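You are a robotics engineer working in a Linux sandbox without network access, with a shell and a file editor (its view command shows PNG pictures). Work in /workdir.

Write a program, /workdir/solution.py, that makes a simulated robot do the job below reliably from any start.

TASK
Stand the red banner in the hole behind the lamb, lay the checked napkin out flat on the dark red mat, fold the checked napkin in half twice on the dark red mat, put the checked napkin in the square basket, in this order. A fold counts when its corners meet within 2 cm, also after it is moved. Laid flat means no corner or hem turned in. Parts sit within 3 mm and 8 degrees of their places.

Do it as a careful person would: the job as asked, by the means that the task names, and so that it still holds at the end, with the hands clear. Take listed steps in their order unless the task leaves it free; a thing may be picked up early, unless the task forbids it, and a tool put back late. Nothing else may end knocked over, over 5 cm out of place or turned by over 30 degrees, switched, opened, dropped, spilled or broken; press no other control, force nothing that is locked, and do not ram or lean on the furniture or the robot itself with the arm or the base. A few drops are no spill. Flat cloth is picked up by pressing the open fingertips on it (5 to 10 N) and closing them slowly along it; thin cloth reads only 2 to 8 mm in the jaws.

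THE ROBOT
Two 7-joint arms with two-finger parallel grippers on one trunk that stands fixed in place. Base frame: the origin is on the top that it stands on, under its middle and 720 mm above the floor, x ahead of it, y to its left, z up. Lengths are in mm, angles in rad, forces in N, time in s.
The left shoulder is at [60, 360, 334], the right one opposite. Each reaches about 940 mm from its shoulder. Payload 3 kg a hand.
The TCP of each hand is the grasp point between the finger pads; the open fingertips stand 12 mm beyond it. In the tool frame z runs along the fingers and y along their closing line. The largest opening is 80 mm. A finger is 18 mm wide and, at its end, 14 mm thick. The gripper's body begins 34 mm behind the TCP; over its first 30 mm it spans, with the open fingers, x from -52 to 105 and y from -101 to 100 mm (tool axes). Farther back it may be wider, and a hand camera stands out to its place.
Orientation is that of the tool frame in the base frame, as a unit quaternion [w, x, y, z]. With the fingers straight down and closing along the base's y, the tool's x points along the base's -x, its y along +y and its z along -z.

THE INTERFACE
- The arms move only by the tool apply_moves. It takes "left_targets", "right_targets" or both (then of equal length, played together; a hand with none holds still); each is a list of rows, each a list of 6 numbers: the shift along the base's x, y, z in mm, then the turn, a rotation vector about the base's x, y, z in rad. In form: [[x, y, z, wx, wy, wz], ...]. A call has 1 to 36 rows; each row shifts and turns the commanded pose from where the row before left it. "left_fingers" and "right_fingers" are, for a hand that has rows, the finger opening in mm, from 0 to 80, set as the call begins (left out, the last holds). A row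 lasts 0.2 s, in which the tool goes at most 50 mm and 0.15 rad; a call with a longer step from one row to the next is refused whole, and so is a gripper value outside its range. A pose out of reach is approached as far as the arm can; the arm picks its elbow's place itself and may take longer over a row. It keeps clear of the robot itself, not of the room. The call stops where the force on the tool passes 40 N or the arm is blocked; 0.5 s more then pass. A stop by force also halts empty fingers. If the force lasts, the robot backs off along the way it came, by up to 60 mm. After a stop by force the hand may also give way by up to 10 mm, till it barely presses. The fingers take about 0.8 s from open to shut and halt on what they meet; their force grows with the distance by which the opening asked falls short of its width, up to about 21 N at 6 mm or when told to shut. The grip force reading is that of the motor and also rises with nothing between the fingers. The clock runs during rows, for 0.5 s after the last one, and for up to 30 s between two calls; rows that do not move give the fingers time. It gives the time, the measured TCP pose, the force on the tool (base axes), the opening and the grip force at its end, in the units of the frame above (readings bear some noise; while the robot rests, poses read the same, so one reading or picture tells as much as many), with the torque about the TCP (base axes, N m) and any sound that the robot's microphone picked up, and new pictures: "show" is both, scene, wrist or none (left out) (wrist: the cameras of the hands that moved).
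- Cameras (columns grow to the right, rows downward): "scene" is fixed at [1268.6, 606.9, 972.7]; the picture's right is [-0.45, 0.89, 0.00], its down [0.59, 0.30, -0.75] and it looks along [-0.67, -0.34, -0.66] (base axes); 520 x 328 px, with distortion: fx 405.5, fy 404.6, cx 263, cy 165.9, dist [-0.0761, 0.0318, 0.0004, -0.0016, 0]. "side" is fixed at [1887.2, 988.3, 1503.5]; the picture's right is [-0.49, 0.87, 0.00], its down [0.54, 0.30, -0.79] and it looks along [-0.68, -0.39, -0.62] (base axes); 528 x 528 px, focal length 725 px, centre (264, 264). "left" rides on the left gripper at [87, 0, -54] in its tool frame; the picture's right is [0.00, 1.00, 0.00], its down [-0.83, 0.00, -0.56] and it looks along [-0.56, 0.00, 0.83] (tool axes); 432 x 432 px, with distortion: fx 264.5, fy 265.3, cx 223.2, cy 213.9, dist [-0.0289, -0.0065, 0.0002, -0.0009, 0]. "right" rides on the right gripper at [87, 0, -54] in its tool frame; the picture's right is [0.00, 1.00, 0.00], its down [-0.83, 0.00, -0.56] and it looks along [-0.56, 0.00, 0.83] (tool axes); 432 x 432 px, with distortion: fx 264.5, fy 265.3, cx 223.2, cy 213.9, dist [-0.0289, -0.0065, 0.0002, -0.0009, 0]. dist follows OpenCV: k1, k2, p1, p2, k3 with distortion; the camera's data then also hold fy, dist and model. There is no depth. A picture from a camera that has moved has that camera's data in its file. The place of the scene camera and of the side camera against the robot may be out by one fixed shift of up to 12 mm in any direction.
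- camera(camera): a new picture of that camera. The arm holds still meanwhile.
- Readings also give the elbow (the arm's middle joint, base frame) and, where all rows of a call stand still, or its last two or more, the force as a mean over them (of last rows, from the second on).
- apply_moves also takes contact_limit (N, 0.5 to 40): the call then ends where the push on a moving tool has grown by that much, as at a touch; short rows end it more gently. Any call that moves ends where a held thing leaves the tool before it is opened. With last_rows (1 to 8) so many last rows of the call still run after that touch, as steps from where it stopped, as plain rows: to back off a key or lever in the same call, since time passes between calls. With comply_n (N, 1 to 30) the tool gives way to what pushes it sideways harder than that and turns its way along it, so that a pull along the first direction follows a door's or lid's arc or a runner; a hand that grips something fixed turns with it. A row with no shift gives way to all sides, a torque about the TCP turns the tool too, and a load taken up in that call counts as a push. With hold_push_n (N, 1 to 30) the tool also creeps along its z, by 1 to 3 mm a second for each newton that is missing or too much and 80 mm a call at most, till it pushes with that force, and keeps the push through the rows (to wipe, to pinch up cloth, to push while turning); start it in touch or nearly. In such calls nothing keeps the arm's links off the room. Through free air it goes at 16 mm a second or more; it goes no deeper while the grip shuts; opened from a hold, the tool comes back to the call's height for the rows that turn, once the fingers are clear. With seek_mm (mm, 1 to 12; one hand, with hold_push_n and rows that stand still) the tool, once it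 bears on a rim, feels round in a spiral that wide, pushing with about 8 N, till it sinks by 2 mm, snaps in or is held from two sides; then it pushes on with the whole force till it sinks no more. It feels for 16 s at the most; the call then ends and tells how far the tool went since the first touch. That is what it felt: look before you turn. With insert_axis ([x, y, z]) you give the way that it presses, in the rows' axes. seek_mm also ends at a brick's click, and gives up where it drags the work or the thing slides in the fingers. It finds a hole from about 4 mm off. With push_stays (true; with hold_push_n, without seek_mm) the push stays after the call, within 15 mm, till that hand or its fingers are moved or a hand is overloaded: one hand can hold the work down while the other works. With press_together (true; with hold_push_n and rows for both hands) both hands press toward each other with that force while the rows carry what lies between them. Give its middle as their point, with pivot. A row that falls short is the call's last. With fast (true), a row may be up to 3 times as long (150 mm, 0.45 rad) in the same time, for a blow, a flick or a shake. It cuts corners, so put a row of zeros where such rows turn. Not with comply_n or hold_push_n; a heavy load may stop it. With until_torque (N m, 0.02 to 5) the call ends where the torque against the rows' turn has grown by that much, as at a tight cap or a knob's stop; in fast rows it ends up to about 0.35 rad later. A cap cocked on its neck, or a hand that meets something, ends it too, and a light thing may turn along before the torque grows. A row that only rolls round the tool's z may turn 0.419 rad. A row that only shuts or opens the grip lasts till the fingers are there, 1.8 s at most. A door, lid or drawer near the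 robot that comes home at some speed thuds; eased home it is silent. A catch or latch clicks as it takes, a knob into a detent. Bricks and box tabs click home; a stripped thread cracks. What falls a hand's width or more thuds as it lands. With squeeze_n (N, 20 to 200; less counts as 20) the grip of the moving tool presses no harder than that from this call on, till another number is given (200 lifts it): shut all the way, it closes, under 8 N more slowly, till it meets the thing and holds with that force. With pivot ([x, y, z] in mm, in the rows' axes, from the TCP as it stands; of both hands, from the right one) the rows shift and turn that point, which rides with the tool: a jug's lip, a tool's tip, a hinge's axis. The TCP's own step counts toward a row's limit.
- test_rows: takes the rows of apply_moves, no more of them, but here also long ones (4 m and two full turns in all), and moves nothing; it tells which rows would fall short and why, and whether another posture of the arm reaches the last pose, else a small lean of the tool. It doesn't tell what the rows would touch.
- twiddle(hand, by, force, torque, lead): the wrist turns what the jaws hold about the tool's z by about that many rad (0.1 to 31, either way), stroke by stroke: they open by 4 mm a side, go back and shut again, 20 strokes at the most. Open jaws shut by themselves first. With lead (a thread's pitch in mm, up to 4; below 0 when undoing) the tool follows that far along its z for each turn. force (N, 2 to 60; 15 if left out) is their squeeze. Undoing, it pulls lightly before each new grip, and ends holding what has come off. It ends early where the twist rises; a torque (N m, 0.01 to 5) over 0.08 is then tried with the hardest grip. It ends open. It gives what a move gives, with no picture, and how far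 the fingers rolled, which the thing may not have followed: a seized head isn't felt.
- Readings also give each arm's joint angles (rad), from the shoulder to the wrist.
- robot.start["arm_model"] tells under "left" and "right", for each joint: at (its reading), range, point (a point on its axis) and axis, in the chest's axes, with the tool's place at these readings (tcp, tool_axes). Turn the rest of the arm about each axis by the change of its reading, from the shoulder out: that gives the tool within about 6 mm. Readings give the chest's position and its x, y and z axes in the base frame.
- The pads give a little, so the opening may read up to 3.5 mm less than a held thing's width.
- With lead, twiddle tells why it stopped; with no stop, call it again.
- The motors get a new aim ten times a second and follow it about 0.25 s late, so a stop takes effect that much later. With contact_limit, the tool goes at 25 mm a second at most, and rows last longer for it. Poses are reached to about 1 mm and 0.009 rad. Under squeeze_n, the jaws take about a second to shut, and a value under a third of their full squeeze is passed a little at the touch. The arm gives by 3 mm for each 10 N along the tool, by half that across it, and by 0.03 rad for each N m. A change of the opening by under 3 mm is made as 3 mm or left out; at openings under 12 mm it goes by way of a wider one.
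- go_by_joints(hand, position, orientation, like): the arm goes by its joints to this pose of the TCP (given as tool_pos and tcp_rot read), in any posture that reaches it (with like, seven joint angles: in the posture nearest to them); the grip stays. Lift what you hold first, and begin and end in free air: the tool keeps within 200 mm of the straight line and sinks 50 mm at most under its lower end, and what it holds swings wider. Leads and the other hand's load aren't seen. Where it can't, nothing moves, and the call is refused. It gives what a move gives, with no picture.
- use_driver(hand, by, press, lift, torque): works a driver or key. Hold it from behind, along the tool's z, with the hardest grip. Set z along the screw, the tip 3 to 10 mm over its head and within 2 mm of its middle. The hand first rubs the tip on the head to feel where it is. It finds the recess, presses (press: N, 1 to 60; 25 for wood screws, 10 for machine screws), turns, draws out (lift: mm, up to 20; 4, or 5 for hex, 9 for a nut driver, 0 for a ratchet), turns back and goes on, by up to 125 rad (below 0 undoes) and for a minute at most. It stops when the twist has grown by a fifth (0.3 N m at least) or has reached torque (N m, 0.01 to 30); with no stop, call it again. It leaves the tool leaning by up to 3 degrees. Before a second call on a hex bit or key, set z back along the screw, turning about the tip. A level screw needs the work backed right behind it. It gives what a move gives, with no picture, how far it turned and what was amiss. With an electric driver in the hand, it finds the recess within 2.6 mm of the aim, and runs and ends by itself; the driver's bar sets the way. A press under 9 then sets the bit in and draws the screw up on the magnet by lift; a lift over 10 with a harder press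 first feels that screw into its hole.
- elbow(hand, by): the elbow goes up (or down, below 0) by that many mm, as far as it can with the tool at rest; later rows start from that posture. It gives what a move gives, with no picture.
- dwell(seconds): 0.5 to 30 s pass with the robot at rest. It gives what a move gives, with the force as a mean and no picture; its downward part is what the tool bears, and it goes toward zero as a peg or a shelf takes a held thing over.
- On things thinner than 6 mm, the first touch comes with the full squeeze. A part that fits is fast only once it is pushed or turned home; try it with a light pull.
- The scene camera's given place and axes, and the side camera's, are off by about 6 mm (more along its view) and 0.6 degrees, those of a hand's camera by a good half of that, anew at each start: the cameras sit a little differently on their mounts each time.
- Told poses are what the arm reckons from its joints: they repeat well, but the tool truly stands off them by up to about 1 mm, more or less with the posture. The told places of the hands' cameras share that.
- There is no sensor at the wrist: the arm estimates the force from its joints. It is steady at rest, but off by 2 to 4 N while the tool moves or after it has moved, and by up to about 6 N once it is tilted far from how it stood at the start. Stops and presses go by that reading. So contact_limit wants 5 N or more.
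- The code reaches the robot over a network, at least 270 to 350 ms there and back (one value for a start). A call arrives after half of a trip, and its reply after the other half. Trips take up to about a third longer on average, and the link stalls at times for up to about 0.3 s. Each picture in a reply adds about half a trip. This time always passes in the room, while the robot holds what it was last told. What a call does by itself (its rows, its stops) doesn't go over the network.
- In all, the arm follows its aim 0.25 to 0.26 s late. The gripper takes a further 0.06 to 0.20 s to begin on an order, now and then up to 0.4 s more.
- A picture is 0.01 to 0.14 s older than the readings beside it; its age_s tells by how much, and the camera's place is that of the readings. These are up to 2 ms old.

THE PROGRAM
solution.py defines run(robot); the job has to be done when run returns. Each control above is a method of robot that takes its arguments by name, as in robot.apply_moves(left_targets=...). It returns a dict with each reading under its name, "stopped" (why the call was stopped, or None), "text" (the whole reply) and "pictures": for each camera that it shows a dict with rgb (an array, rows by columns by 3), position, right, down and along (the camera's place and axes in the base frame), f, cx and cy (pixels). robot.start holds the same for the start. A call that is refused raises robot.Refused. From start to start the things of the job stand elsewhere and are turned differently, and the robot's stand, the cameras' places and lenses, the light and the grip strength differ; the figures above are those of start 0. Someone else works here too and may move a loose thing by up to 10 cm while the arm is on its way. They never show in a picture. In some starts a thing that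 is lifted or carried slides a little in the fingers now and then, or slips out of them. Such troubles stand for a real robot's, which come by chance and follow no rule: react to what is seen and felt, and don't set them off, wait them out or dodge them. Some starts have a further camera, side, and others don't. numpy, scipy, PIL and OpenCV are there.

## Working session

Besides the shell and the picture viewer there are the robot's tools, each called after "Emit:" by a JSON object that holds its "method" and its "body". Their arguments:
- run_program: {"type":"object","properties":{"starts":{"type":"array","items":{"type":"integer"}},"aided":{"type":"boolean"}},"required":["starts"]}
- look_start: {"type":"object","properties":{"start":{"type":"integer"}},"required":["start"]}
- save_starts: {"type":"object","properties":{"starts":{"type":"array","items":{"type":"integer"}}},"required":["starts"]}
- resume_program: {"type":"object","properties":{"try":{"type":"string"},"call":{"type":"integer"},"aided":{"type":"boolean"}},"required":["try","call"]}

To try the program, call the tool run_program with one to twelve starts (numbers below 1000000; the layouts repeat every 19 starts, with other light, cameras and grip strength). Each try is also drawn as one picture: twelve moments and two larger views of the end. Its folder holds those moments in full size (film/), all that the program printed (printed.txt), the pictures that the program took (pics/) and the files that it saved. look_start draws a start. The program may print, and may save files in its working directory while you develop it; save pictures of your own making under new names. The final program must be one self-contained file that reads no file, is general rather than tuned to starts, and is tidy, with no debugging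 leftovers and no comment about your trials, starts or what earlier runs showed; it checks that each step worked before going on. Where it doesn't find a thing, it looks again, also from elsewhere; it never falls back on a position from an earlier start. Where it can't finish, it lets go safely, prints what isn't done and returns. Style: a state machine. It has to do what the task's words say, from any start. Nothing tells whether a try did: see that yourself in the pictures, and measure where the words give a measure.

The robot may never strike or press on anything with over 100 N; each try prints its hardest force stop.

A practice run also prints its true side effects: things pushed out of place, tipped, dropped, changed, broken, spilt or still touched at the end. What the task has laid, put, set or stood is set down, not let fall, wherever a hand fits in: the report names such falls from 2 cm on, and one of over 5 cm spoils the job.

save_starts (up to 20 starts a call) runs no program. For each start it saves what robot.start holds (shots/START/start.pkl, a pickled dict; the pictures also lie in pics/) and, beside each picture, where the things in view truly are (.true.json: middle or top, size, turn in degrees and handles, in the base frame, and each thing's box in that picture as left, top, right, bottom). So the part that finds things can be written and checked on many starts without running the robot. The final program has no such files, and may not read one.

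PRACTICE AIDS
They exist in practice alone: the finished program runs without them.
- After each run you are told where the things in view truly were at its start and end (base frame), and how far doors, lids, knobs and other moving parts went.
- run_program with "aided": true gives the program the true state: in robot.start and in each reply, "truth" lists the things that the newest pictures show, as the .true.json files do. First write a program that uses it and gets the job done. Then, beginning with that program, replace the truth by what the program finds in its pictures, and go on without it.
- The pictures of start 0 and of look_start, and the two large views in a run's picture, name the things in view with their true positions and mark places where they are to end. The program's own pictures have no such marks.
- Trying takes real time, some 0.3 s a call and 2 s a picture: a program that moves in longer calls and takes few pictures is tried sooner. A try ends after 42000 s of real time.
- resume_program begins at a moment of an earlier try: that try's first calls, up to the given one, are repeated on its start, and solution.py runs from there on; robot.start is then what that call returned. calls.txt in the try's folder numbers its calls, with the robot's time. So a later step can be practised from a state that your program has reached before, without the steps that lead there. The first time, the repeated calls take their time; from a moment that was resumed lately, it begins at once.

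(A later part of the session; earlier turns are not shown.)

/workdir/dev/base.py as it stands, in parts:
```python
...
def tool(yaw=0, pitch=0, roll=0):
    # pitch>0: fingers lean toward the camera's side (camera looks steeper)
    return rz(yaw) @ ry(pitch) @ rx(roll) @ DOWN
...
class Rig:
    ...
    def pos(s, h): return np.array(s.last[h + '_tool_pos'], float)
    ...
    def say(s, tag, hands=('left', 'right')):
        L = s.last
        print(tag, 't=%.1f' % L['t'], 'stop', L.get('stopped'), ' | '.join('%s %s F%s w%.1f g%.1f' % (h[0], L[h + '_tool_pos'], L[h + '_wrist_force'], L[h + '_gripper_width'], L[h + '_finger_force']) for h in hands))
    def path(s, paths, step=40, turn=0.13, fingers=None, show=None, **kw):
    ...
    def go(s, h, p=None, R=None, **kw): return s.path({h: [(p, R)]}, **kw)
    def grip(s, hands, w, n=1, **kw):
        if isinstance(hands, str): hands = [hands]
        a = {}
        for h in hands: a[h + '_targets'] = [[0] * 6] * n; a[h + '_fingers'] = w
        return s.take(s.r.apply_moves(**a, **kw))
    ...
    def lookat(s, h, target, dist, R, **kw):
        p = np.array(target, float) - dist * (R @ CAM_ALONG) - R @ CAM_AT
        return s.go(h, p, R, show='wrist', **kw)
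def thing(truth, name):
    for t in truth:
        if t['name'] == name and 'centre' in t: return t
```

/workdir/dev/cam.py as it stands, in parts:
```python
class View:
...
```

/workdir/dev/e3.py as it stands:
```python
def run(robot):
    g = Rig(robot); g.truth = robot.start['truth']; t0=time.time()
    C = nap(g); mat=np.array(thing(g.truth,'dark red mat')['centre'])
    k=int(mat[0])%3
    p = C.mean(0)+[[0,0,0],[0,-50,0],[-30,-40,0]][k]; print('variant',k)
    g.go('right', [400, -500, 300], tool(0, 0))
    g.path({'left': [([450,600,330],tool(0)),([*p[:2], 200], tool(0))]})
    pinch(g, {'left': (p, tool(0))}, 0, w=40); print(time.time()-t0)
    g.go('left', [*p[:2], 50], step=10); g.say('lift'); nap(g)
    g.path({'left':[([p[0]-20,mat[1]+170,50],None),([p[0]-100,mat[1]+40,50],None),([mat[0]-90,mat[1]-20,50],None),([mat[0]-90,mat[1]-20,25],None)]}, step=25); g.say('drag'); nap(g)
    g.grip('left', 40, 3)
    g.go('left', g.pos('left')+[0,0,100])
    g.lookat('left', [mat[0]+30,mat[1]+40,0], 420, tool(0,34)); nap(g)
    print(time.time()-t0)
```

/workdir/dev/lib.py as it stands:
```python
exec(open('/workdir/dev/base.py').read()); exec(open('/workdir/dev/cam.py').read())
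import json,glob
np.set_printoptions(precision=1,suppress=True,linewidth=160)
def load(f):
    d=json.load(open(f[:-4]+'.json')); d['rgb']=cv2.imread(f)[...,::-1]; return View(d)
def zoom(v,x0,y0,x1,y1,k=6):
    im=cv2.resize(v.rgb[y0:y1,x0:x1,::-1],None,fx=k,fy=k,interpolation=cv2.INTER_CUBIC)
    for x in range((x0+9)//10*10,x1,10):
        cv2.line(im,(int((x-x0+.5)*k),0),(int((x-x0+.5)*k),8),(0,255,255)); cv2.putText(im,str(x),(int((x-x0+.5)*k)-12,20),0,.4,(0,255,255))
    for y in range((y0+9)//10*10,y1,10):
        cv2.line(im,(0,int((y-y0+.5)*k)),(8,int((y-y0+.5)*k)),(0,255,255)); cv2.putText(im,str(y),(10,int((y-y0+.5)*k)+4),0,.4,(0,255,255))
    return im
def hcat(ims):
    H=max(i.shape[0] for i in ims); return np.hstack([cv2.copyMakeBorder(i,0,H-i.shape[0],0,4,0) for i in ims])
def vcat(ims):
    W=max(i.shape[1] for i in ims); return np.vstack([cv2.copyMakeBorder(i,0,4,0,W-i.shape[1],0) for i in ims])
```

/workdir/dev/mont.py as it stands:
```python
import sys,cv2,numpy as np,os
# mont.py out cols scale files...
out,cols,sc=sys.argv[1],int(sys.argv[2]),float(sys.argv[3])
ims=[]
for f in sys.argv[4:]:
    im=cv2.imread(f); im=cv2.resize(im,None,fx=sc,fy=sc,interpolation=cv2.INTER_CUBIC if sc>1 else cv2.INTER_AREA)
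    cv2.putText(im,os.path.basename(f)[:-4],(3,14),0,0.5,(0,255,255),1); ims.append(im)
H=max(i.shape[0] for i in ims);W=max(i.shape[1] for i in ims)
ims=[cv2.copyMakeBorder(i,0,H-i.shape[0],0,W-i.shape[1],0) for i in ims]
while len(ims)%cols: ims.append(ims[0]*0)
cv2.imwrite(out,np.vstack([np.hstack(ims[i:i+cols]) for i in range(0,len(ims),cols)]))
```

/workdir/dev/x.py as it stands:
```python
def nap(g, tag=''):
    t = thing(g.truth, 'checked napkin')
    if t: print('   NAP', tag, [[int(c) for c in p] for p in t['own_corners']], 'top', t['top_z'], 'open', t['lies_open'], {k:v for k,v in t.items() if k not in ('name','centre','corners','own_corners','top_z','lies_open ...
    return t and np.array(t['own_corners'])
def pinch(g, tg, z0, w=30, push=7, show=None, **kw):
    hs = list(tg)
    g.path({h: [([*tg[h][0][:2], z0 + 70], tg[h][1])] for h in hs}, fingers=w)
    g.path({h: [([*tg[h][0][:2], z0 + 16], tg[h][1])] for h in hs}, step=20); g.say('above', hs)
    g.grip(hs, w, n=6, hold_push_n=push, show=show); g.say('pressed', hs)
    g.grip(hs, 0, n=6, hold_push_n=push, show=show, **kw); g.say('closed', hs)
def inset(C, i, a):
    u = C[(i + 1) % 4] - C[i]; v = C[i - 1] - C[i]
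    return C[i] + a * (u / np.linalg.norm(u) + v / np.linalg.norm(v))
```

Emit:
{"method": "run_program", "body": {"starts": [1,3,6], "aided": true}}

```text
start 1: the program crashed; ended at 13 s after 5 calls; force stops 0; side effects: checked napkin is still touched; picture: runs/005_start1/film.png
truly, at the start (base frame, mm): plaster lamb middle [292.0, 217.0, 40.0], turned 162.0 degrees; easter banner middle [437.0, 200.0, 73.0], turned -83.0 degrees; checked napkin middle [599.0, 322.0, 11.0], its own corners [[504.0, 440.0, 1.0], [507.0, 224.0, 1.0], [690.0, 192.0, 1.0], [683.0, 427.0, 1.0]], 48% lying open; dark red mat top [414.0, -150.0, 4.0], turned -90.0 degrees; square basket top [361.0, 413.0, 5.0], turned -90.0 degrees; square basket middle [361.0, 413.0, 15.0], turned -90.0 degrees; dark red mat middle [414.0, -150.0, 2.0], turned -90.0 degrees; white egg middle [546.0, 742.0, 71.0], turned 0.0 degrees; dye bowl middle [290.0, 750.0, 80.0], turned 0.0 degrees; banner block middle [433.0, 227.0, 12.0], turned -83.0 degrees; white egg middle [494.0, 794.0, 71.0], turned 0.0 degrees
truly, at the end (base frame, mm): plaster lamb middle [292.0, 217.0, 40.0], turned 162.0 degrees; easter banner middle [437.0, 200.0, 73.0], turned -83.0 degrees; checked napkin middle [597.0, 323.0, 10.0], its own corners [[501.0, 440.0, 1.0], [507.0, 224.0, 1.0], [690.0, 192.0, 1.0], [676.0, 431.0, 1.0]], 47% lying open; dark red mat top [414.0, -150.0, 4.0], turned -90.0 degrees; square basket top [361.0, 413.0, 5.0], turned -90.0 degrees; banner block middle [433.0, 227.0, 12.0], turned -83.0 degrees; square basket middle [361.0, 413.0, 15.0], turned -90.0 degrees; small t-shirt middle [369.0, -584.0, 52.0], its own corners (two of the hem, then the upper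 outer ends) [[479.0, -559.0, 55.0], [476.0, -634.0, 49.0], [397.0, -651.0, 51.0], [400.0, -521.0, 52.0]], the middle of its top edge [480.0, -582.0, 51.0], 29% lying open; folded t-shirt middle [376.0, -582.0, 31.0], turned -89.0 degrees; folded t-shirt middle [387.0, -589.0, 10.0], turned -91.0 degrees; white egg middle [546.0, 742.0, 71.0], turned 0.0 degrees
   NAP  [[504, 440, 1], [507, 224, 1], [690, 192, 1], [683, 427, 1]] top 45.0 open 0.48 {}
variant 0
above t=12.2 stop None l [596.6, 320.6, 17.1] F[-0.9, -0.8, 2.8] w39.8 g0.1
Traceback (most recent call last):
  File "solution.py", line 111, in run
    pinch(g, {'left': (p, tool(0))}, 0, w=40); print(time.time()-t0)
    ~~~~~^^^^^^^^^^^^^^^^^^^^^^^^^^^^^^^^^^^^
  File "solution.py", line 99, in pinch
    g.grip(hs, w, n=6, hold_push_n=push, show=show); g.say('pressed', hs)
    ~~~~~~^^^^^^^^^^^^^^^^^^^^^^^^^^^^^^^^^^^^^^^^^
  File "solution.py", line 57, in grip
    return s.take(s.r.apply_moves(**a, **kw))
                  ~~~~~~~~~~~~~~~^^^^^^^^^^^
Refused: show must be both, scene, wrist or none

start 3: the program crashed; ended at 11 s after 5 calls; force stops 0; side effects: checked napkin is still touched; picture: runs/005_start3/film.png
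truly, at the start (base frame, mm): plaster lamb middle [225.0, 224.0, 40.0], turned 161.0 degrees; easter banner middle [430.0, 217.0, 73.0], turned -98.0 degrees; checked napkin middle [599.0, 322.0, 11.0], its own corners [[504.0, 440.0, 1.0], [507.0, 224.0, 1.0], [690.0, 192.0, 1.0], [683.0, 427.0, 1.0]], 48% lying open; dark red mat top [419.0, -157.0, 4.0], turned -89.0 degrees; square basket top [361.0, 413.0, 5.0], turned -90.0 degrees; banner block middle [433.0, 244.0, 12.0], turned -98.0 degrees; square basket middle [361.0, 413.0, 15.0], turned -90.0 degrees; white egg middle [546.0, 742.0, 71.0], turned 0.0 degrees; dark red mat middle [419.0, -157.0, 2.0], turned -89.0 degrees; dye bowl middle [290.0, 750.0, 80.0], turned 0.0 degrees; white egg middle [494.0, 794.0, 71.0], turned 0.0 degrees
truly, at the end (base frame, mm): plaster lamb middle [225.0, 224.0, 40.0], turned 161.0 degrees; easter banner middle [430.0, 217.0, 73.0], turned -98.0 degrees; checked napkin middle [600.0, 323.0, 10.0], its own corners [[499.0, 441.0, 1.0], [507.0, 236.0, 1.0], [691.0, 191.0, 1.0], [683.0, 427.0, 1.0]], 48% lying open; dark red mat top [419.0, -157.0, 4.0], turned -89.0 degrees; square basket top [361.0, 413.0, 5.0], turned -90.0 degrees; banner block middle [433.0, 244.0, 12.0], turned -98.0 degrees; square basket middle [361.0, 413.0, 15.0], turned -90.0 degrees; small t-shirt middle [369.0, -584.0, 52.0], its own corners (two of the hem, then the upper outer ends) [[479.0, -559.0, 55.0], [476.0, -634.0, 49.0], [397.0, -651.0, 51.0], [400.0, -521.0, 52.0]], the middle of its top edge [480.0, -582.0, 51.0], 29% lying open; folded t-shirt middle [376.0, -582.0, 31.0], turned -89.0 degrees; folded t-shirt middle [387.0, -589.0, 10.0], turned -91.0 degrees
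   NAP  [[504, 440, 1], [507, 224, 1], [690, 192, 1], [683, 427, 1]] top 45.0 open 0.48 {}
variant 2
above t=10.5 stop None l [565.9, 281.1, 15.4] F[1.0, 0.4, 2.1] w40.2 g0.0
Traceback (most recent call last):
  File "solution.py", line 111, in run
    pinch(g, {'left': (p, tool(0))}, 0, w=40); print(time.time()-t0)
    ~~~~~^^^^^^^^^^^^^^^^^^^^^^^^^^^^^^^^^^^^
  File "solution.py", line 99, in pinch
    g.grip(hs, w, n=6, hold_push_n=push, show=show); g.say('pressed', hs)
    ~~~~~~^^^^^^^^^^^^^^^^^^^^^^^^^^^^^^^^^^^^^^^^^
  File "solution.py", line 57, in grip
    return s.take(s.r.apply_moves(**a, **kw))
                  ~~~~~~~~~~~~~~~^^^^^^^^^^^
Refused: show must be both, scene, wrist or none

start 6: the program crashed; ended at 13 s after 5 calls; force stops 0; side effects: checked napkin is still touched; picture: runs/005_start6/film.png
truly, at the start (base frame, mm): plaster lamb middle [268.0, 437.0, 40.0], turned 177.0 degrees; easter banner middle [476.0, 413.0, 73.0], turned -57.0 degrees; checked napkin middle [599.0, 522.0, 11.0], its own corners [[504.0, 640.0, 1.0], [507.0, 424.0, 1.0], [690.0, 392.0, 1.0], [683.0, 627.0, 1.0]], 48% lying open; dark red mat top [394.0, 46.0, 4.0], turned -91.0 degrees; square basket top [361.0, 613.0, 5.0], turned -90.0 degrees; dark red mat middle [394.0, 46.0, 2.0], turned -91.0 degrees; dye bowl middle [290.0, 950.0, 80.0], turned 0.0 degrees
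truly, at the end (base frame, mm): plaster lamb middle [268.0, 437.0, 40.0], turned 177.0 degrees; easter banner middle [476.0, 413.0, 73.0], turned -57.0 degrees; checked napkin middle [598.0, 522.0, 10.0], its own corners [[501.0, 640.0, 1.0], [507.0, 421.0, 1.0], [679.0, 382.0, 1.0], [683.0, 627.0, 1.0]], 49% lying open; dark red mat top [394.0, 46.0, 4.0], turned -91.0 degrees; square basket top [361.0, 613.0, 5.0], turned -90.0 degrees; banner block middle [462.0, 436.0, 12.0], turned -57.0 degrees; small t-shirt middle [369.0, -384.0, 52.0], its own corners (two of the hem, then the upper outer ends) [[479.0, -359.0, 55.0], [476.0, -434.0, 49.0], [397.0, -451.0, 51.0], [400.0, -321.0, 52.0]], the middle of its top edge [480.0, -382.0, 51.0], 29% lying open; square basket middle [361.0, 613.0, 15.0], turned -90.0 degrees; folded t-shirt middle [376.0, -382.0, 31.0], turned -89.0 degrees; folded t-shirt middle [387.0, -389.0, 10.0], turned -91.0 degrees
   NAP  [[504, 640, 1], [507, 424, 1], [690, 392, 1], [683, 627, 1]] top 45.0 open 0.48 {}
variant 1
above t=12.2 stop None l [596.7, 470.7, 16.7] F[-0.9, 0.7, 0.5] w40.0 g0.1
Traceback (most recent call last):
  File "solution.py", line 111, in run
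    pinch(g, {'left': (p, tool(0))}, 0, w=40); print(time.time()-t0)
    ~~~~~^^^^^^^^^^^^^^^^^^^^^^^^^^^^^^^^^^^^
  File "solution.py", line 99, in pinch
    g.grip(hs, w, n=6, hold_push_n=push, show=show); g.say('pressed', hs)
    ~~~~~~^^^^^^^^^^^^^^^^^^^^^^^^^^^^^^^^^^^^^^^^^
  File "solution.py", line 57, in grip
    return s.take(s.r.apply_moves(**a, **kw))
                  ~~~~~~~~~~~~~~~^^^^^^^^^^^
Refused: show must be both, scene, wrist or none
```

```bash
cd /workdir; python3 dev/mont.py tmp/a.png 3 1.4 $(for d in $(ls -d runs/* | tail -3); do ls $d/pics/*left.png | tail -1; done)
```

```text
(no output)
```

View /workdir/tmp/a.png

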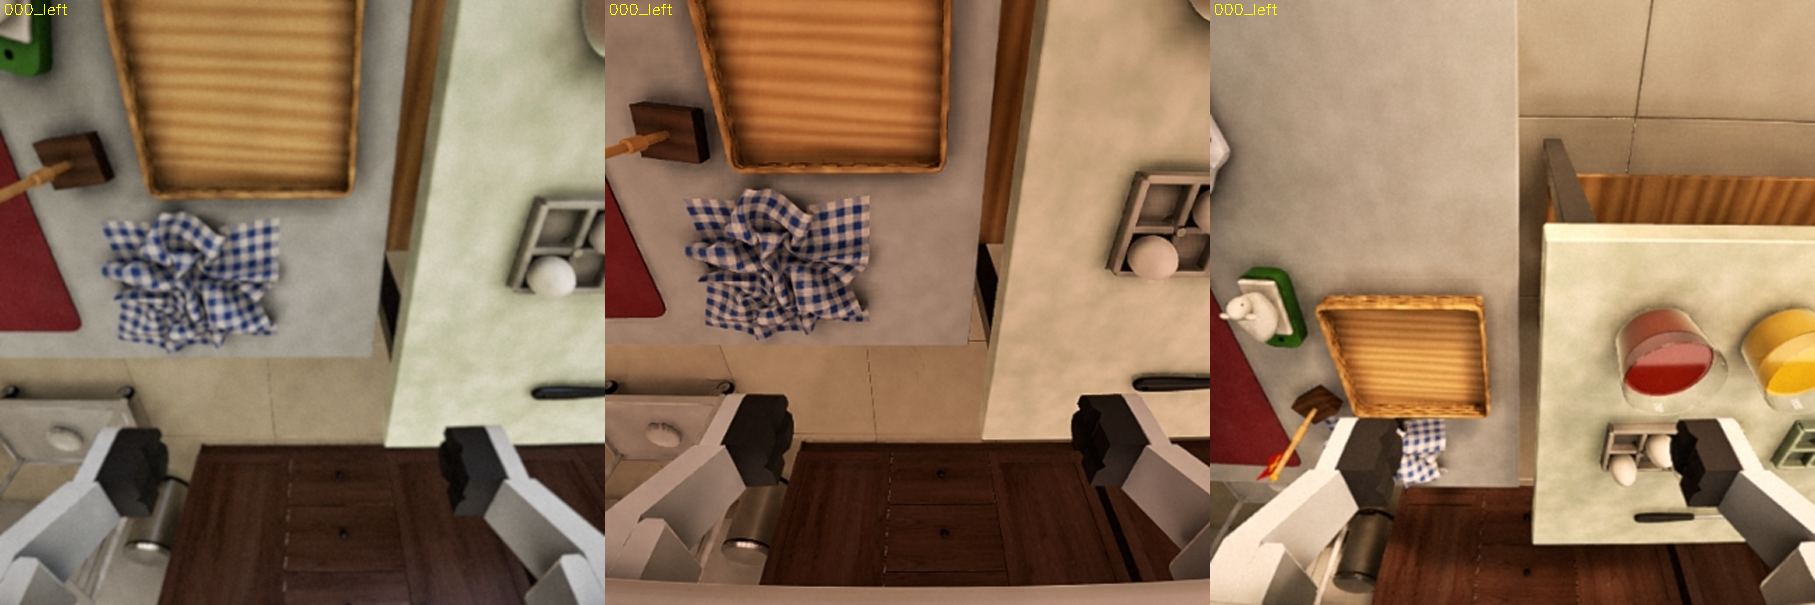

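```bash
cd /workdir; sed -i "s/push=7, show=None/push=7, show='none'/" dev/x.py; cat dev/base.py dev/cam.py dev/x.py dev/e3.py > solution.py; cd dev; python3 -c "
from lib import *
np.set_printoptions(precision=3)
for s in range(8):
    d=pickle.load(open(f'../shots/{s}/start.pkl','rb'))
    for h in ('left','right'):
        w,x,y,z=d[h+'_tcp_rot'];R=Rot.from_quat([x,y,z,w]).as_matrix();v=View(d['pictures'][h])
        print(s,h,(R.T@(v.o-d[h+'_tool_pos'])).round(1),R.T@v.A[2],v.K[0,0],v.K[:2,2])
"
```

```text
0 left [ 86.2  -0.7 -54.7] [-0.561  0.002  0.828] 264.5 [223.2 213.9]
0 right [ 86.   -0.8 -53.9] [-0.561  0.002  0.828] 264.5 [223.2 213.9]
1 left [ 86.2  -0.9 -54.3] [-0.563  0.002  0.827] 264.5 [223.2 213.9]
1 right [ 86.2  -0.6 -53.8] [-0.563  0.003  0.827] 264.5 [223.2 213.9]
2 left [ 86.4  -0.8 -54.2] [-0.561 -0.001  0.828] 264.5 [223.2 213.9]
2 right [ 86.   -0.5 -53.7] [-0.561 -0.001  0.828] 264.5 [223.2 213.9]
3 left [ 86.5  -0.7 -54.1] [-0.563  0.001  0.827] 264.5 [223.2 213.9]
3 right [ 86.   -0.6 -53.8] [-0.562  0.002  0.827] 264.5 [223.2 213.9]
4 left [ 86.5  -0.8 -54.4] [-0.563 -0.001  0.826] 264.5 [223.2 213.9]
4 right [ 86.2  -1.2 -53.6] [-0.564  0.     0.826] 264.5 [223.2 213.9]
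5 left [ 86.3  -0.7 -54.1] [-0.562 -0.002  0.827] 264.5 [223.2 213.9]
5 right [ 86.1  -0.7 -53.7] [-0.561 -0.002  0.828] 264.5 [223.2 213.9]
6 left [ 86.2  -0.5 -54. ] [-0.56  -0.001  0.829] 264.5 [223.2 213.9]
6 right [ 85.9  -0.8 -53.6] [-0.561  0.     0.828] 264.5 [223.2 213.9]
7 left [ 86.2  -1.2 -54.1] [-0.562  0.001  0.827] 264.5 [223.2 213.9]
7 right [ 86.   -0.6 -53.7] [-0.561  0.002  0.828] 264.5 [223.2 213.9]
```

Emit:
{"method": "run_program", "body": {"starts": [1,3,6], "aided": true}}

```text
start 1: the program ran to its end; ended at 36 s after 11 calls; force stops 0; side effects: none; picture: runs/006_start1/film.png
truly, at the start (base frame, mm): plaster lamb middle [292.0, 217.0, 40.0], turned 162.0 degrees; easter banner middle [437.0, 200.0, 73.0], turned -83.0 degrees; checked napkin middle [599.0, 322.0, 11.0], its own corners [[504.0, 440.0, 1.0], [507.0, 224.0, 1.0], [690.0, 192.0, 1.0], [683.0, 427.0, 1.0]], 48% lying open; dark red mat top [414.0, -150.0, 4.0], turned -90.0 degrees; square basket top [361.0, 413.0, 5.0], turned -90.0 degrees; square basket middle [361.0, 413.0, 15.0], turned -90.0 degrees; dark red mat middle [414.0, -150.0, 2.0], turned -90.0 degrees; white egg middle [546.0, 742.0, 71.0], turned 0.0 degrees; dye bowl middle [290.0, 750.0, 80.0], turned 0.0 degrees; banner block middle [433.0, 227.0, 12.0], turned -83.0 degrees; white egg middle [494.0, 794.0, 71.0], turned 0.0 degrees
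truly, at the end (base frame, mm): plaster lamb middle [292.0, 217.0, 40.0], turned 162.0 degrees; easter banner middle [437.0, 200.0, 73.0], turned -83.0 degrees; checked napkin middle [348.0, -130.0, 17.0], its own corners [[384.0, -3.0, 5.0], [379.0, -81.0, 5.0], [454.0, -122.0, 5.0], [398.0, -68.0, 7.0]], 29% lying open; dark red mat top [414.0, -150.0, 4.0], turned -90.0 degrees; square basket top [361.0, 413.0, 5.0], turned -90.0 degrees; small t-shirt middle [369.0, -584.0, 52.0], its own corners (two of the hem, then the upper outer ends) [[479.0, -559.0, 55.0], [476.0, -634.0, 49.0], [397.0, -651.0, 51.0], [400.0, -521.0, 52.0]], the middle of its top edge [480.0, -582.0, 51.0], 29% lying open; folded t-shirt middle [376.0, -582.0, 31.0], turned -89.0 degrees; folded t-shirt middle [387.0, -589.0, 10.0], turned -91.0 degrees; dark red mat middle [414.0, -150.0, 2.0], turned -90.0 degrees
   NAP  [[504, 440, 1], [507, 224, 1], [690, 192, 1], [683, 427, 1]] top 45.0 open 0.48 {}
variant 0
above t=12.2 stop None l [596.4, 320.6, 16.0] F[-1.6, -0.5, 1.8] w40.0 g0.1
pressed t=14.2 stop None l [597.0, 320.7, 14.1] F[-0.7, -1.0, 5.2] w39.8 g0.1
closed t=21.1 stop None l [597.1, 321.4, 14.0] F[0.0, 0.6, 7.4] w3.1 g7.8
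59.440980195999146
lift t=22.8 stop None l [594.8, 320.9, 47.4] F[-0.8, -0.4, -1.9] w2.9 g6.9 | r [400.6, -499.3, 300.3] F[-0.3, 0.3, 1.3] w80.1 g0.0
   NAP  [[496, 441, 1], [516, 220, 1], [679, 205, 1], [634, 432, 1]] top 72.0 open 0.43 {}
drag t=29.5 stop None l [325.4, -170.4, 25.3] F[-2.0, -0.9, 2.5] w2.9 g6.7 | r [400.5, -499.3, 300.3] F[-0.3, 0.4, 1.3] w80.1 g0.1
   NAP  [[383, -11, 5], [377, -92, 5], [453, -121, 5], [380, -74, 20]] top 51.0 open 0.27 {}
   NAP  [[384, -3, 5], [379, -81, 5], [454, -122, 5], [398, -68, 7]] top 58.0 open 0.29 {}
118.27524852752686

start 3: the program ran to its end; ended at 29 s after 11 calls; force stops 0; side effects: none; picture: runs/006_start3/film.png
truly, at the start (base frame, mm): plaster lamb middle [225.0, 224.0, 40.0], turned 161.0 degrees; easter banner middle [430.0, 217.0, 73.0], turned -98.0 degrees; checked napkin middle [599.0, 322.0, 11.0], its own corners [[504.0, 440.0, 1.0], [507.0, 224.0, 1.0], [690.0, 192.0, 1.0], [683.0, 427.0, 1.0]], 48% lying open; dark red mat top [419.0, -157.0, 4.0], turned -89.0 degrees; square basket top [361.0, 413.0, 5.0], turned -90.0 degrees; banner block middle [433.0, 244.0, 12.0], turned -98.0 degrees; square basket middle [361.0, 413.0, 15.0], turned -90.0 degrees; white egg middle [546.0, 742.0, 71.0], turned 0.0 degrees; dark red mat middle [419.0, -157.0, 2.0], turned -89.0 degrees; dye bowl middle [290.0, 750.0, 80.0], turned 0.0 degrees; white egg middle [494.0, 794.0, 71.0], turned 0.0 degrees
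truly, at the end (base frame, mm): plaster lamb middle [225.0, 224.0, 40.0], turned 161.0 degrees; easter banner middle [430.0, 217.0, 73.0], turned -98.0 degrees; checked napkin middle [397.0, -110.0, 12.0], its own corners [[345.0, 30.0, 5.0], [363.0, -125.0, 5.0], [520.0, -177.0, 5.0], [532.0, 15.0, 5.0]], 59% lying open; dark red mat top [419.0, -157.0, 4.0], turned -89.0 degrees; square basket top [361.0, 413.0, 5.0], turned -90.0 degrees; small t-shirt middle [369.0, -584.0, 52.0], its own corners (two of the hem, then the upper outer ends) [[479.0, -559.0, 55.0], [476.0, -634.0, 49.0], [397.0, -651.0, 51.0], [400.0, -521.0, 52.0]], the middle of its top edge [480.0, -582.0, 51.0], 29% lying open; folded t-shirt middle [376.0, -582.0, 31.0], turned -89.0 degrees; folded t-shirt middle [387.0, -589.0, 10.0], turned -91.0 degrees; dark red mat middle [419.0, -157.0, 2.0], turned -89.0 degrees
   NAP  [[504, 440, 1], [507, 224, 1], [690, 192, 1], [683, 427, 1]] top 45.0 open 0.48 {}
variant 2
above t=10.5 stop None l [565.9, 281.1, 15.4] F[1.0, 0.4, 2.1] w40.2 g0.0
pressed t=12.5 stop None l [566.4, 281.0, 14.6] F[-0.6, -1.0, 6.7] w40.2 g0.1
closed t=15.4 stop None l [566.5, 280.9, 14.4] F[0.9, -1.2, 7.3] w9.4 g19.5
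28.121522665023804
lift t=17.0 stop None l [564.9, 281.7, 47.8] F[1.1, -0.9, -1.7] w9.0 g18.8 | r [399.9, -500.3, 300.3] F[-1.8, -1.5, -0.4] w80.0 g0.0
   NAP  [[501, 444, 1], [517, 251, 1], [693, 182, 1], [683, 427, 1]] top 53.0 open 0.48 {}
drag t=22.9 stop None l [329.7, -178.5, 25.5] F[0.7, 1.9, 4.0] w9.0 g19.6 | r [399.8, -500.3, 300.3] F[-1.7, -1.6, -0.6] w80.0 g0.0
   NAP  [[345, 30, 5], [363, -128, 5], [521, -175, 5], [532, 15, 5]] top 39.0 open 0.58 {}
   NAP  [[345, 30, 5], [363, -125, 5], [520, -177, 5], [532, 15, 5]] top 47.0 open 0.59 {}
71.90781283378601

start 6: the program ran to its end; ended at 34 s after 11 calls; force stops 0; side effects: none; picture: runs/006_start6/film.png
truly, at the start (base frame, mm): plaster lamb middle [268.0, 437.0, 40.0], turned 177.0 degrees; easter banner middle [476.0, 413.0, 73.0], turned -57.0 degrees; checked napkin middle [599.0, 522.0, 11.0], its own corners [[504.0, 640.0, 1.0], [507.0, 424.0, 1.0], [690.0, 392.0, 1.0], [683.0, 627.0, 1.0]], 48% lying open; dark red mat top [394.0, 46.0, 4.0], turned -91.0 degrees; square basket top [361.0, 613.0, 5.0], turned -90.0 degrees; dark red mat middle [394.0, 46.0, 2.0], turned -91.0 degrees; dye bowl middle [290.0, 950.0, 80.0], turned 0.0 degrees
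truly, at the end (base frame, mm): plaster lamb middle [268.0, 437.0, 40.0], turned 177.0 degrees; easter banner middle [469.0, 409.0, 73.0], turned -75.0 degrees; checked napkin middle [365.0, 87.0, 11.0], its own corners [[388.0, 267.0, 5.0], [363.0, 76.0, 5.0], [398.0, -18.0, 5.0], [542.0, 114.0, 5.0]], 62% lying open; dark red mat top [394.0, 46.0, 4.0], turned -91.0 degrees; square basket top [361.0, 613.0, 5.0], turned -90.0 degrees; small t-shirt middle [369.0, -384.0, 52.0], its own corners (two of the hem, then the upper outer ends) [[479.0, -359.0, 55.0], [476.0, -434.0, 49.0], [397.0, -451.0, 51.0], [400.0, -321.0, 52.0]], the middle of its top edge [480.0, -382.0, 51.0], 29% lying open; folded t-shirt middle [376.0, -382.0, 31.0], turned -89.0 degrees; folded t-shirt middle [387.0, -389.0, 10.0], turned -91.0 degrees; dark red mat middle [394.0, 46.0, 2.0], turned -91.0 degrees
   NAP  [[504, 640, 1], [507, 424, 1], [690, 392, 1], [683, 627, 1]] top 45.0 open 0.48 {}
variant 1
above t=12.1 stop None l [596.2, 470.6, 16.4] F[-1.2, 1.2, 0.6] w40.0 g0.2
pressed t=14.4 stop None l [596.6, 470.9, 15.3] F[-2.3, 2.3, 6.9] w40.0 g0.1
closed t=17.5 stop None l [597.1, 470.8, 15.3] F[-1.6, -0.6, 7.2] w1.8 g42.7
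29.418668746948242
lift t=19.4 stop None l [594.5, 470.7, 47.4] F[0.3, -0.1, 1.3] w1.8 g43.3 | r [400.7, -500.5, 300.5] F[1.7, -0.3, 0.0] w80.0 g0.1
   NAP  [[499, 641, 1], [507, 422, 1], [668, 387, 1], [683, 627, 1]] top 52.0 open 0.49 {}
drag t=26.1 stop None l [304.8, 24.5, 27.1] F[-1.4, 0.0, 11.1] w1.8 g43.3 | r [400.7, -500.5, 300.6] F[1.7, -0.5, -0.1] w80.0 g0.0
   NAP  [[388, 268, 5], [363, 76, 5], [395, -17, 5], [543, 114, 5]] top 42.0 open 0.61 {}
   NAP  [[388, 267, 5], [363, 76, 5], [398, -18, 5], [542, 114, 5]] top 41.0 open 0.62 {}
83.39123797416687
```

```bash
cd /workdir; python3 dev/mont.py tmp/a.png 3 1.4 $(for d in $(ls -d runs/* | tail -3); do ls $d/pics/*left.png | tail -1; done)
```

```text
(no output)
```

View /workdir/tmp/a.png

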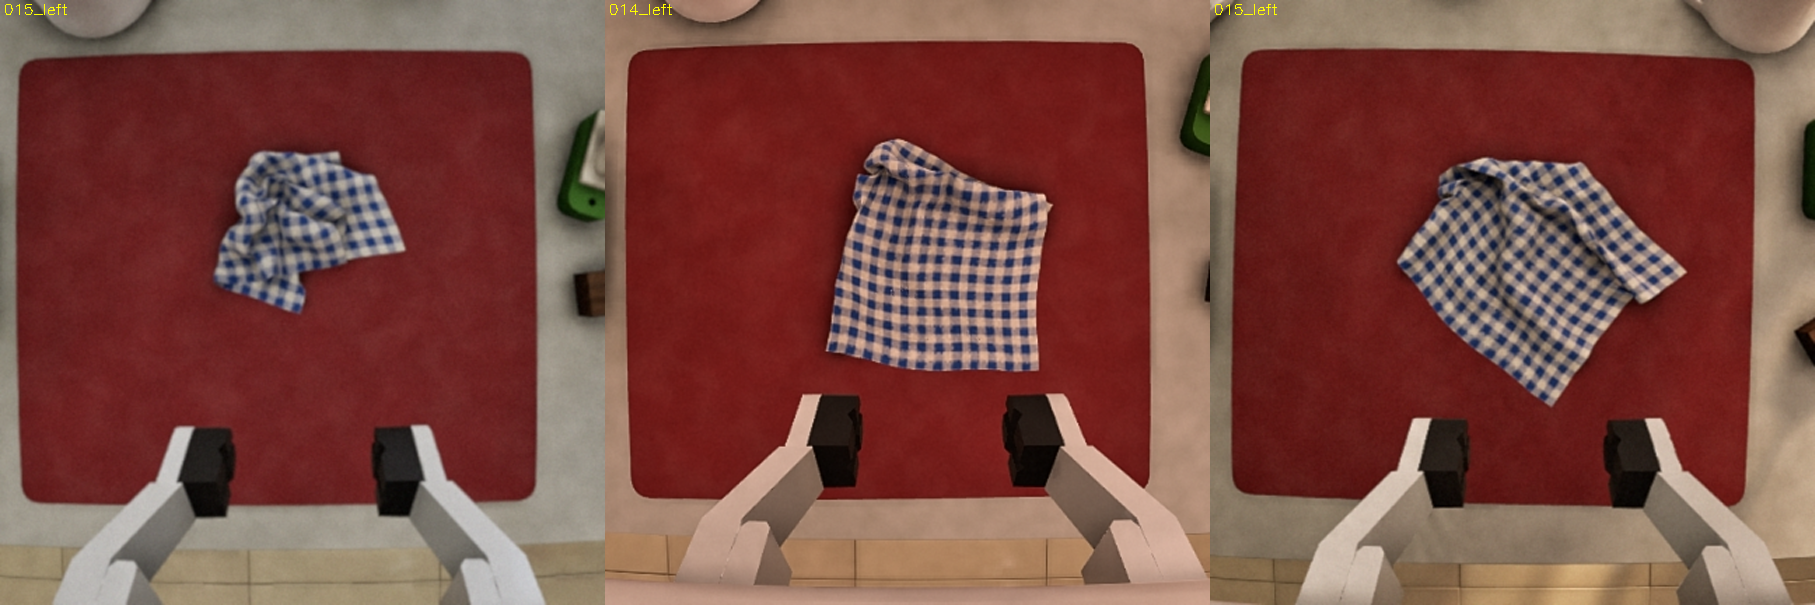

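```bash
cd /workdir; cat >> dev/x.py <<'E'
def unit(v): return v / np.linalg.norm(v)
def yaw_for(d, near):
    y = np.degrees(np.arctan2(-d[0], d[1])); return (y - near + 90) % 180 - 90 + near
def v3(p, z): return np.array([p[0], p[1], z], float)
E
cat > dev/e4.py <<'E'
def run(robot):
    g = Rig(robot); g.truth = robot.start['truth']; t0=time.time()
    C = nap(g); mat=np.array(thing(g.truth,'dark red mat')['centre'])
    p = C[2]+22*np.array([-.51,.86,0])
    g.path({'left': [([*p[:2], 250], tool(30))],'right':[([400, -500, 300], tool(0, 0))]})
    pinch(g, {'left': (p, tool(30))}, 0, w=24, show='wrist'); print(time.time()-t0)
    g.go('left', [*p[:2], 50], step=10, show='wrist'); g.say('lift'); nap(g)
    g.path({'left':[([640,mat[1]+200,50],None),([520,mat[1]+20,50],tool(-20)),([370,mat[1]-90,45],tool(-50)),([380,mat[1]-83,22],None)]}, step=25,show='wrist'); g.say('drag'); nap(g)
    g.grip('left', 30, 3)
    g.go('left', g.pos('left')+[0,0,100],show='wrist')
    g.lookat('left', [mat[0]+30,mat[1]+40,0], 420, tool(0,34)); C=nap(g)
    e=unit(C[0]-C[3]); out=np.array([e[1],-e[0],0]); dl=unit(-e-out); dr=unit(e-out)
    pl=C[0]+22*dl; pr=C[3]+22*dr; Rl=tool(yaw_for(dl,-45)); Rr=tool(yaw_for(dr,45))
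    g.go('left',v3(pl,200),Rl); g.go('right',v3(pr,200),Rr)
    pinch(g,{'left':(pl,Rl),'right':(pr,Rr)},4,w=24,show='wrist')
    yc=mat[1]+60; hw=123
    def both(x,z): return ([x,yc+hw,z],tool(-45)),([x,yc-hw,z],tool(45))
    def P(l,**k):
        b=[both(*q) for q in l]; return g.path({'left':[q[0] for q in b],'right':[q[1] for q in b]},**k)
    g.path({'left':[(v3(pl,60),None)],'right':[(v3(pr,60),None)]},step=15)
    P([(400,330),(260,320)],step=25,show='both'); g.say('hang'); nap(g)
    P([(260,285),(300,245),(480,70),(560,45)],step=20,show='both'); g.say('laid'); nap(g)
    P([(555,22)],step=10,show='wrist'); nap(g)
    g.grip(['left','right'],30,3,show='wrist')
    P([(555,80)],step=20,show='both'); nap(g)
    g.path({'left':[([500,50,250],tool(0,20))],'right':[([400,-500,300],tool(0))]})
    g.lookat('left', [450,yc,0], 400, tool(0,34)); C=nap(g)
    print(time.time()-t0)
E
cat dev/base.py dev/cam.py dev/x.py dev/e4.py > solution.py
```

```text
(no output)
```

Emit:
{"method": "run_program", "body": {"starts": [2], "aided": true}}

```text
start 2: the program ran to its end; ended at 71 s after 24 calls; force stops 0; side effects: none; picture: runs/007_start2/film.png
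truly, at the start (base frame, mm): plaster lamb middle [277.0, 204.0, 40.0], turned -178.0 degrees; easter banner middle [411.0, 214.0, 73.0], turned -78.0 degrees; checked napkin middle [599.0, 322.0, 11.0], its own corners [[504.0, 440.0, 1.0], [507.0, 224.0, 1.0], [690.0, 192.0, 1.0], [683.0, 427.0, 1.0]], 48% lying open; dark red mat top [414.0, -145.0, 4.0], turned -89.0 degrees; square basket top [361.0, 413.0, 5.0], turned -90.0 degrees; white egg middle [546.0, 742.0, 71.0], turned 0.0 degrees; square basket middle [361.0, 413.0, 15.0], turned -90.0 degrees; dye bowl middle [290.0, 750.0, 80.0], turned 0.0 degrees; white egg middle [494.0, 794.0, 71.0], turned 0.0 degrees; dark red mat middle [414.0, -145.0, 2.0], turned -89.0 degrees; banner block middle [406.0, 241.0, 12.0], turned -78.0 degrees; boiled egg tray middle [520.0, 820.0, 50.0], turned 90.0 degrees; white egg middle [546.0, 846.0, 71.0], turned 0.0 degrees
truly, at the end (base frame, mm): plaster lamb middle [277.0, 204.0, 40.0], turned -178.0 degrees; easter banner middle [411.0, 214.0, 73.0], turned -78.0 degrees; checked napkin middle [600.0, 320.0, 11.0], its own corners [[504.0, 440.0, 1.0], [507.0, 223.0, 1.0], [689.0, 193.0, 1.0], [683.0, 427.0, 1.0]], 50% lying open; dark red mat top [414.0, -145.0, 4.0], turned -89.0 degrees; square basket top [361.0, 413.0, 5.0], turned -90.0 degrees; small t-shirt middle [369.0, -584.0, 52.0], its own corners (two of the hem, then the upper outer ends) [[479.0, -559.0, 55.0], [476.0, -634.0, 49.0], [397.0, -651.0, 51.0], [400.0, -521.0, 52.0]], the middle of its top edge [480.0, -582.0, 51.0], 29% lying open; folded t-shirt middle [376.0, -582.0, 31.0], turned -89.0 degrees; folded t-shirt middle [387.0, -589.0, 10.0], turned -91.0 degrees; dark red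 mat middle [414.0, -145.0, 2.0], turned -89.0 degrees; banner block middle [406.0, 241.0, 12.0], turned -78.0 degrees
   NAP  [[504, 440, 1], [507, 224, 1], [690, 192, 1], [683, 427, 1]] top 45.0 open 0.48 {}
above t=7.7 stop None l [678.7, 211.6, 16.0] F[0.0, 0.3, 1.0] w23.8 g0.0
pressed t=9.8 stop None l [679.0, 211.5, 13.3] F[-0.8, 2.3, 8.1] w23.8 g0.1
closed t=12.5 stop None l [679.4, 210.6, 13.4] F[0.6, 1.0, 7.3] w0.0 g33.4
21.81463360786438
lift t=15.1 stop None l [677.3, 211.7, 44.7] F[0.4, 0.2, -0.4] w0.0 g32.7 | r [399.9, -500.1, 300.4] F[-1.1, 2.9, 0.8] w80.0 g0.0
   NAP  [[504, 440, 1], [507, 223, 1], [689, 193, 1], [683, 427, 1]] top 45.0 open 0.5 {}
drag t=21.4 stop None l [380.7, -228.7, 23.5] F[0.2, 0.5, 0.3] w0.0 g32.9 | r [399.8, -500.1, 300.4] F[-1.3, 2.7, 1.0] w80.0 g0.1
   NAP  [[504, 440, 1], [507, 223, 1], [689, 193, 1], [683, 427, 1]] top 45.0 open 0.5 {}
   NAP  [[504, 440, 1], [507, 223, 1], [689, 193, 1], [683, 427, 1]] top 45.0 open 0.5 {}
above t=40.1 stop None l [518.8, 422.9, 170.6] F[0.9, 0.0, -0.8] w23.9 g0.0 | r [609.9, 223.5, 217.3] F[-0.8, 0.2, 0.8] w24.3 g0.1
pressed t=42.2 stop None l [519.1, 423.2, 155.0] F[0.4, -0.1, -0.4] w23.9 g0.1 | r [610.0, 224.1, 206.5] F[-0.5, 1.2, 2.2] w24.3 g0.1
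closed t=45.0 stop None l [519.2, 423.0, 139.1] F[0.0, 0.9, -0.4] w0.0 g33.2 | r [609.8, 224.0, 195.3] F[-0.2, -0.6, 2.2] w0.0 g30.3
hang t=52.8 stop None l [260.9, 38.9, 319.1] F[2.2, 0.6, -1.3] w0.0 g33.5 | r [260.9, -207.2, 318.5] F[0.2, -1.0, 0.4] w0.0 g30.5
   NAP  [[504, 440, 1], [507, 223, 1], [689, 193, 1], [683, 427, 1]] top 45.0 open 0.5 {}
laid t=58.8 stop None l [560.0, 38.2, 44.4] F[0.2, -1.5, 0.4] w0.0 g32.9 | r [559.0, -208.1, 44.7] F[-1.1, 1.2, 0.3] w0.0 g29.8
   NAP  [[504, 440, 1], [507, 223, 1], [689, 193, 1], [683, 427, 1]] top 45.0 open 0.5 {}
   NAP  [[504, 440, 1], [507, 223, 1], [689, 193, 1], [683, 427, 1]] top 45.0 open 0.5 {}
   NAP  [[504, 440, 1], [507, 223, 1], [689, 193, 1], [683, 427, 1]] top 45.0 open 0.5 {}
   NAP  [[504, 440, 1], [507, 223, 1], [689, 193, 1], [683, 427, 1]] top 45.0 open 0.5 {}
77.16526508331299
```

```bash
cd /workdir; d=$(ls -d runs/* | tail -1); python3 dev/mont.py tmp/a.png 6 0.7 $(ls $d/pics/*.png | grep -v '/000')
```

```text
(no output)
```

View /workdir/tmp/a.png

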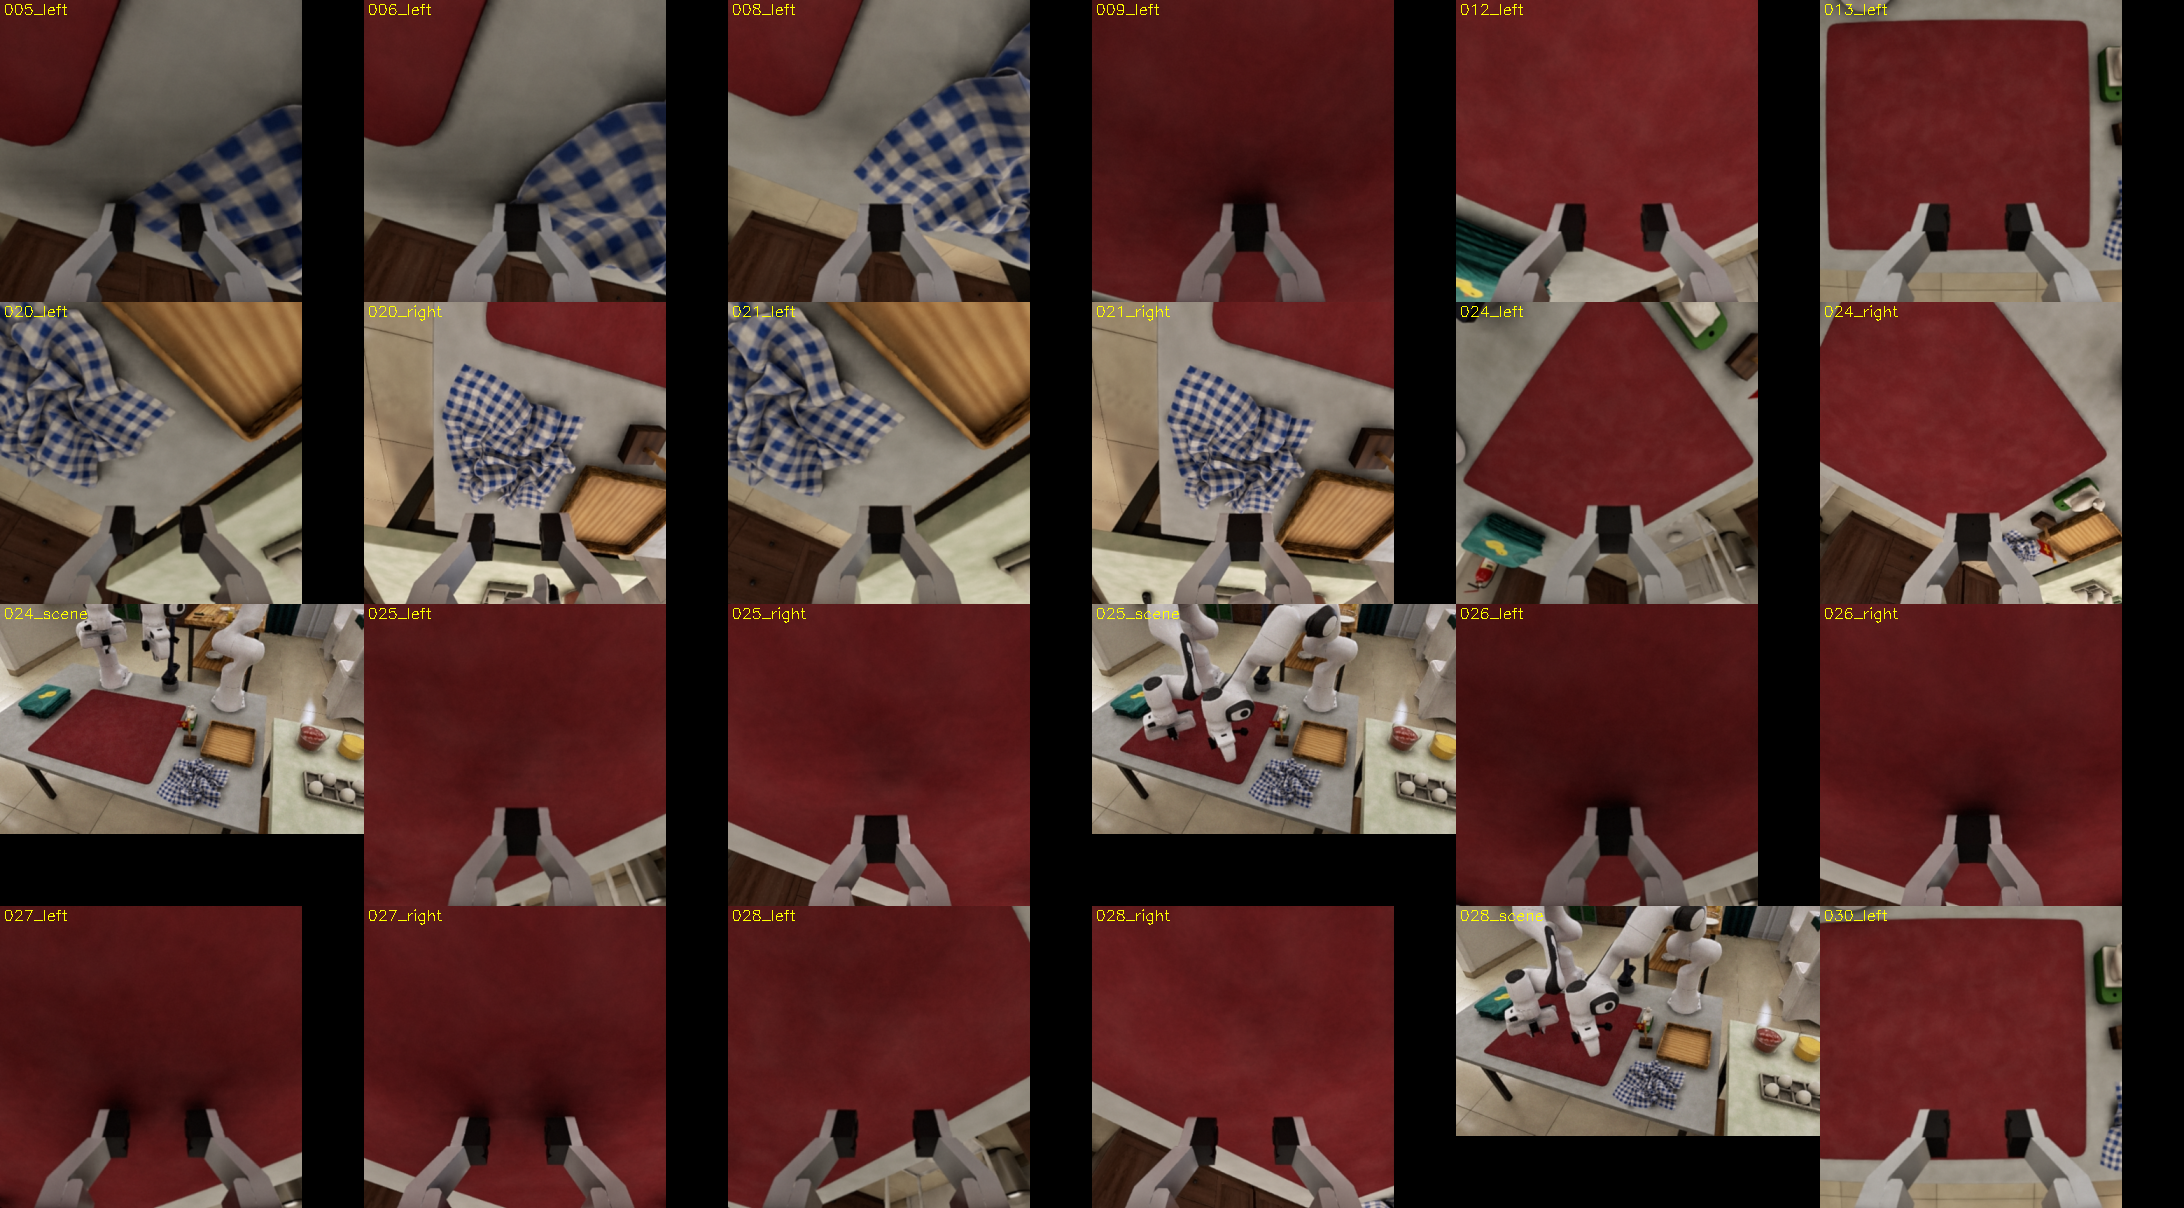

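```bash
cd /workdir; python3 - <<'E'
s=open('dev/e4.py').read()
s=s.replace('22*','36*').replace('w=24','w=30').replace('hw=123','hw=113').replace("g.say('lift'); nap(g)","g.say('lift'); nap(g)\n    if g.last['left_gripper_width']<0.5: return")
s=s.replace("    P([(400,330)","    g.say('lifted')\n    if min(g.last['left_gripper_width'],g.last['right_gripper_width'])<0.5: return\n    P([(400,330)")
open('dev/e4.py','w').write(s)
s=open('dev/mont.py').read()
s=s.replace("im=cv2.imread(f); ","im=cv2.imread(f); im=im[:,44:476] if im.shape[1]==520 and os.environ.get('FULL') is None else im; ")
open('dev/mont.py','w').write(s)
E
cat dev/base.py dev/cam.py dev/x.py dev/e4.py > solution.py
```

```text
(no output)
```

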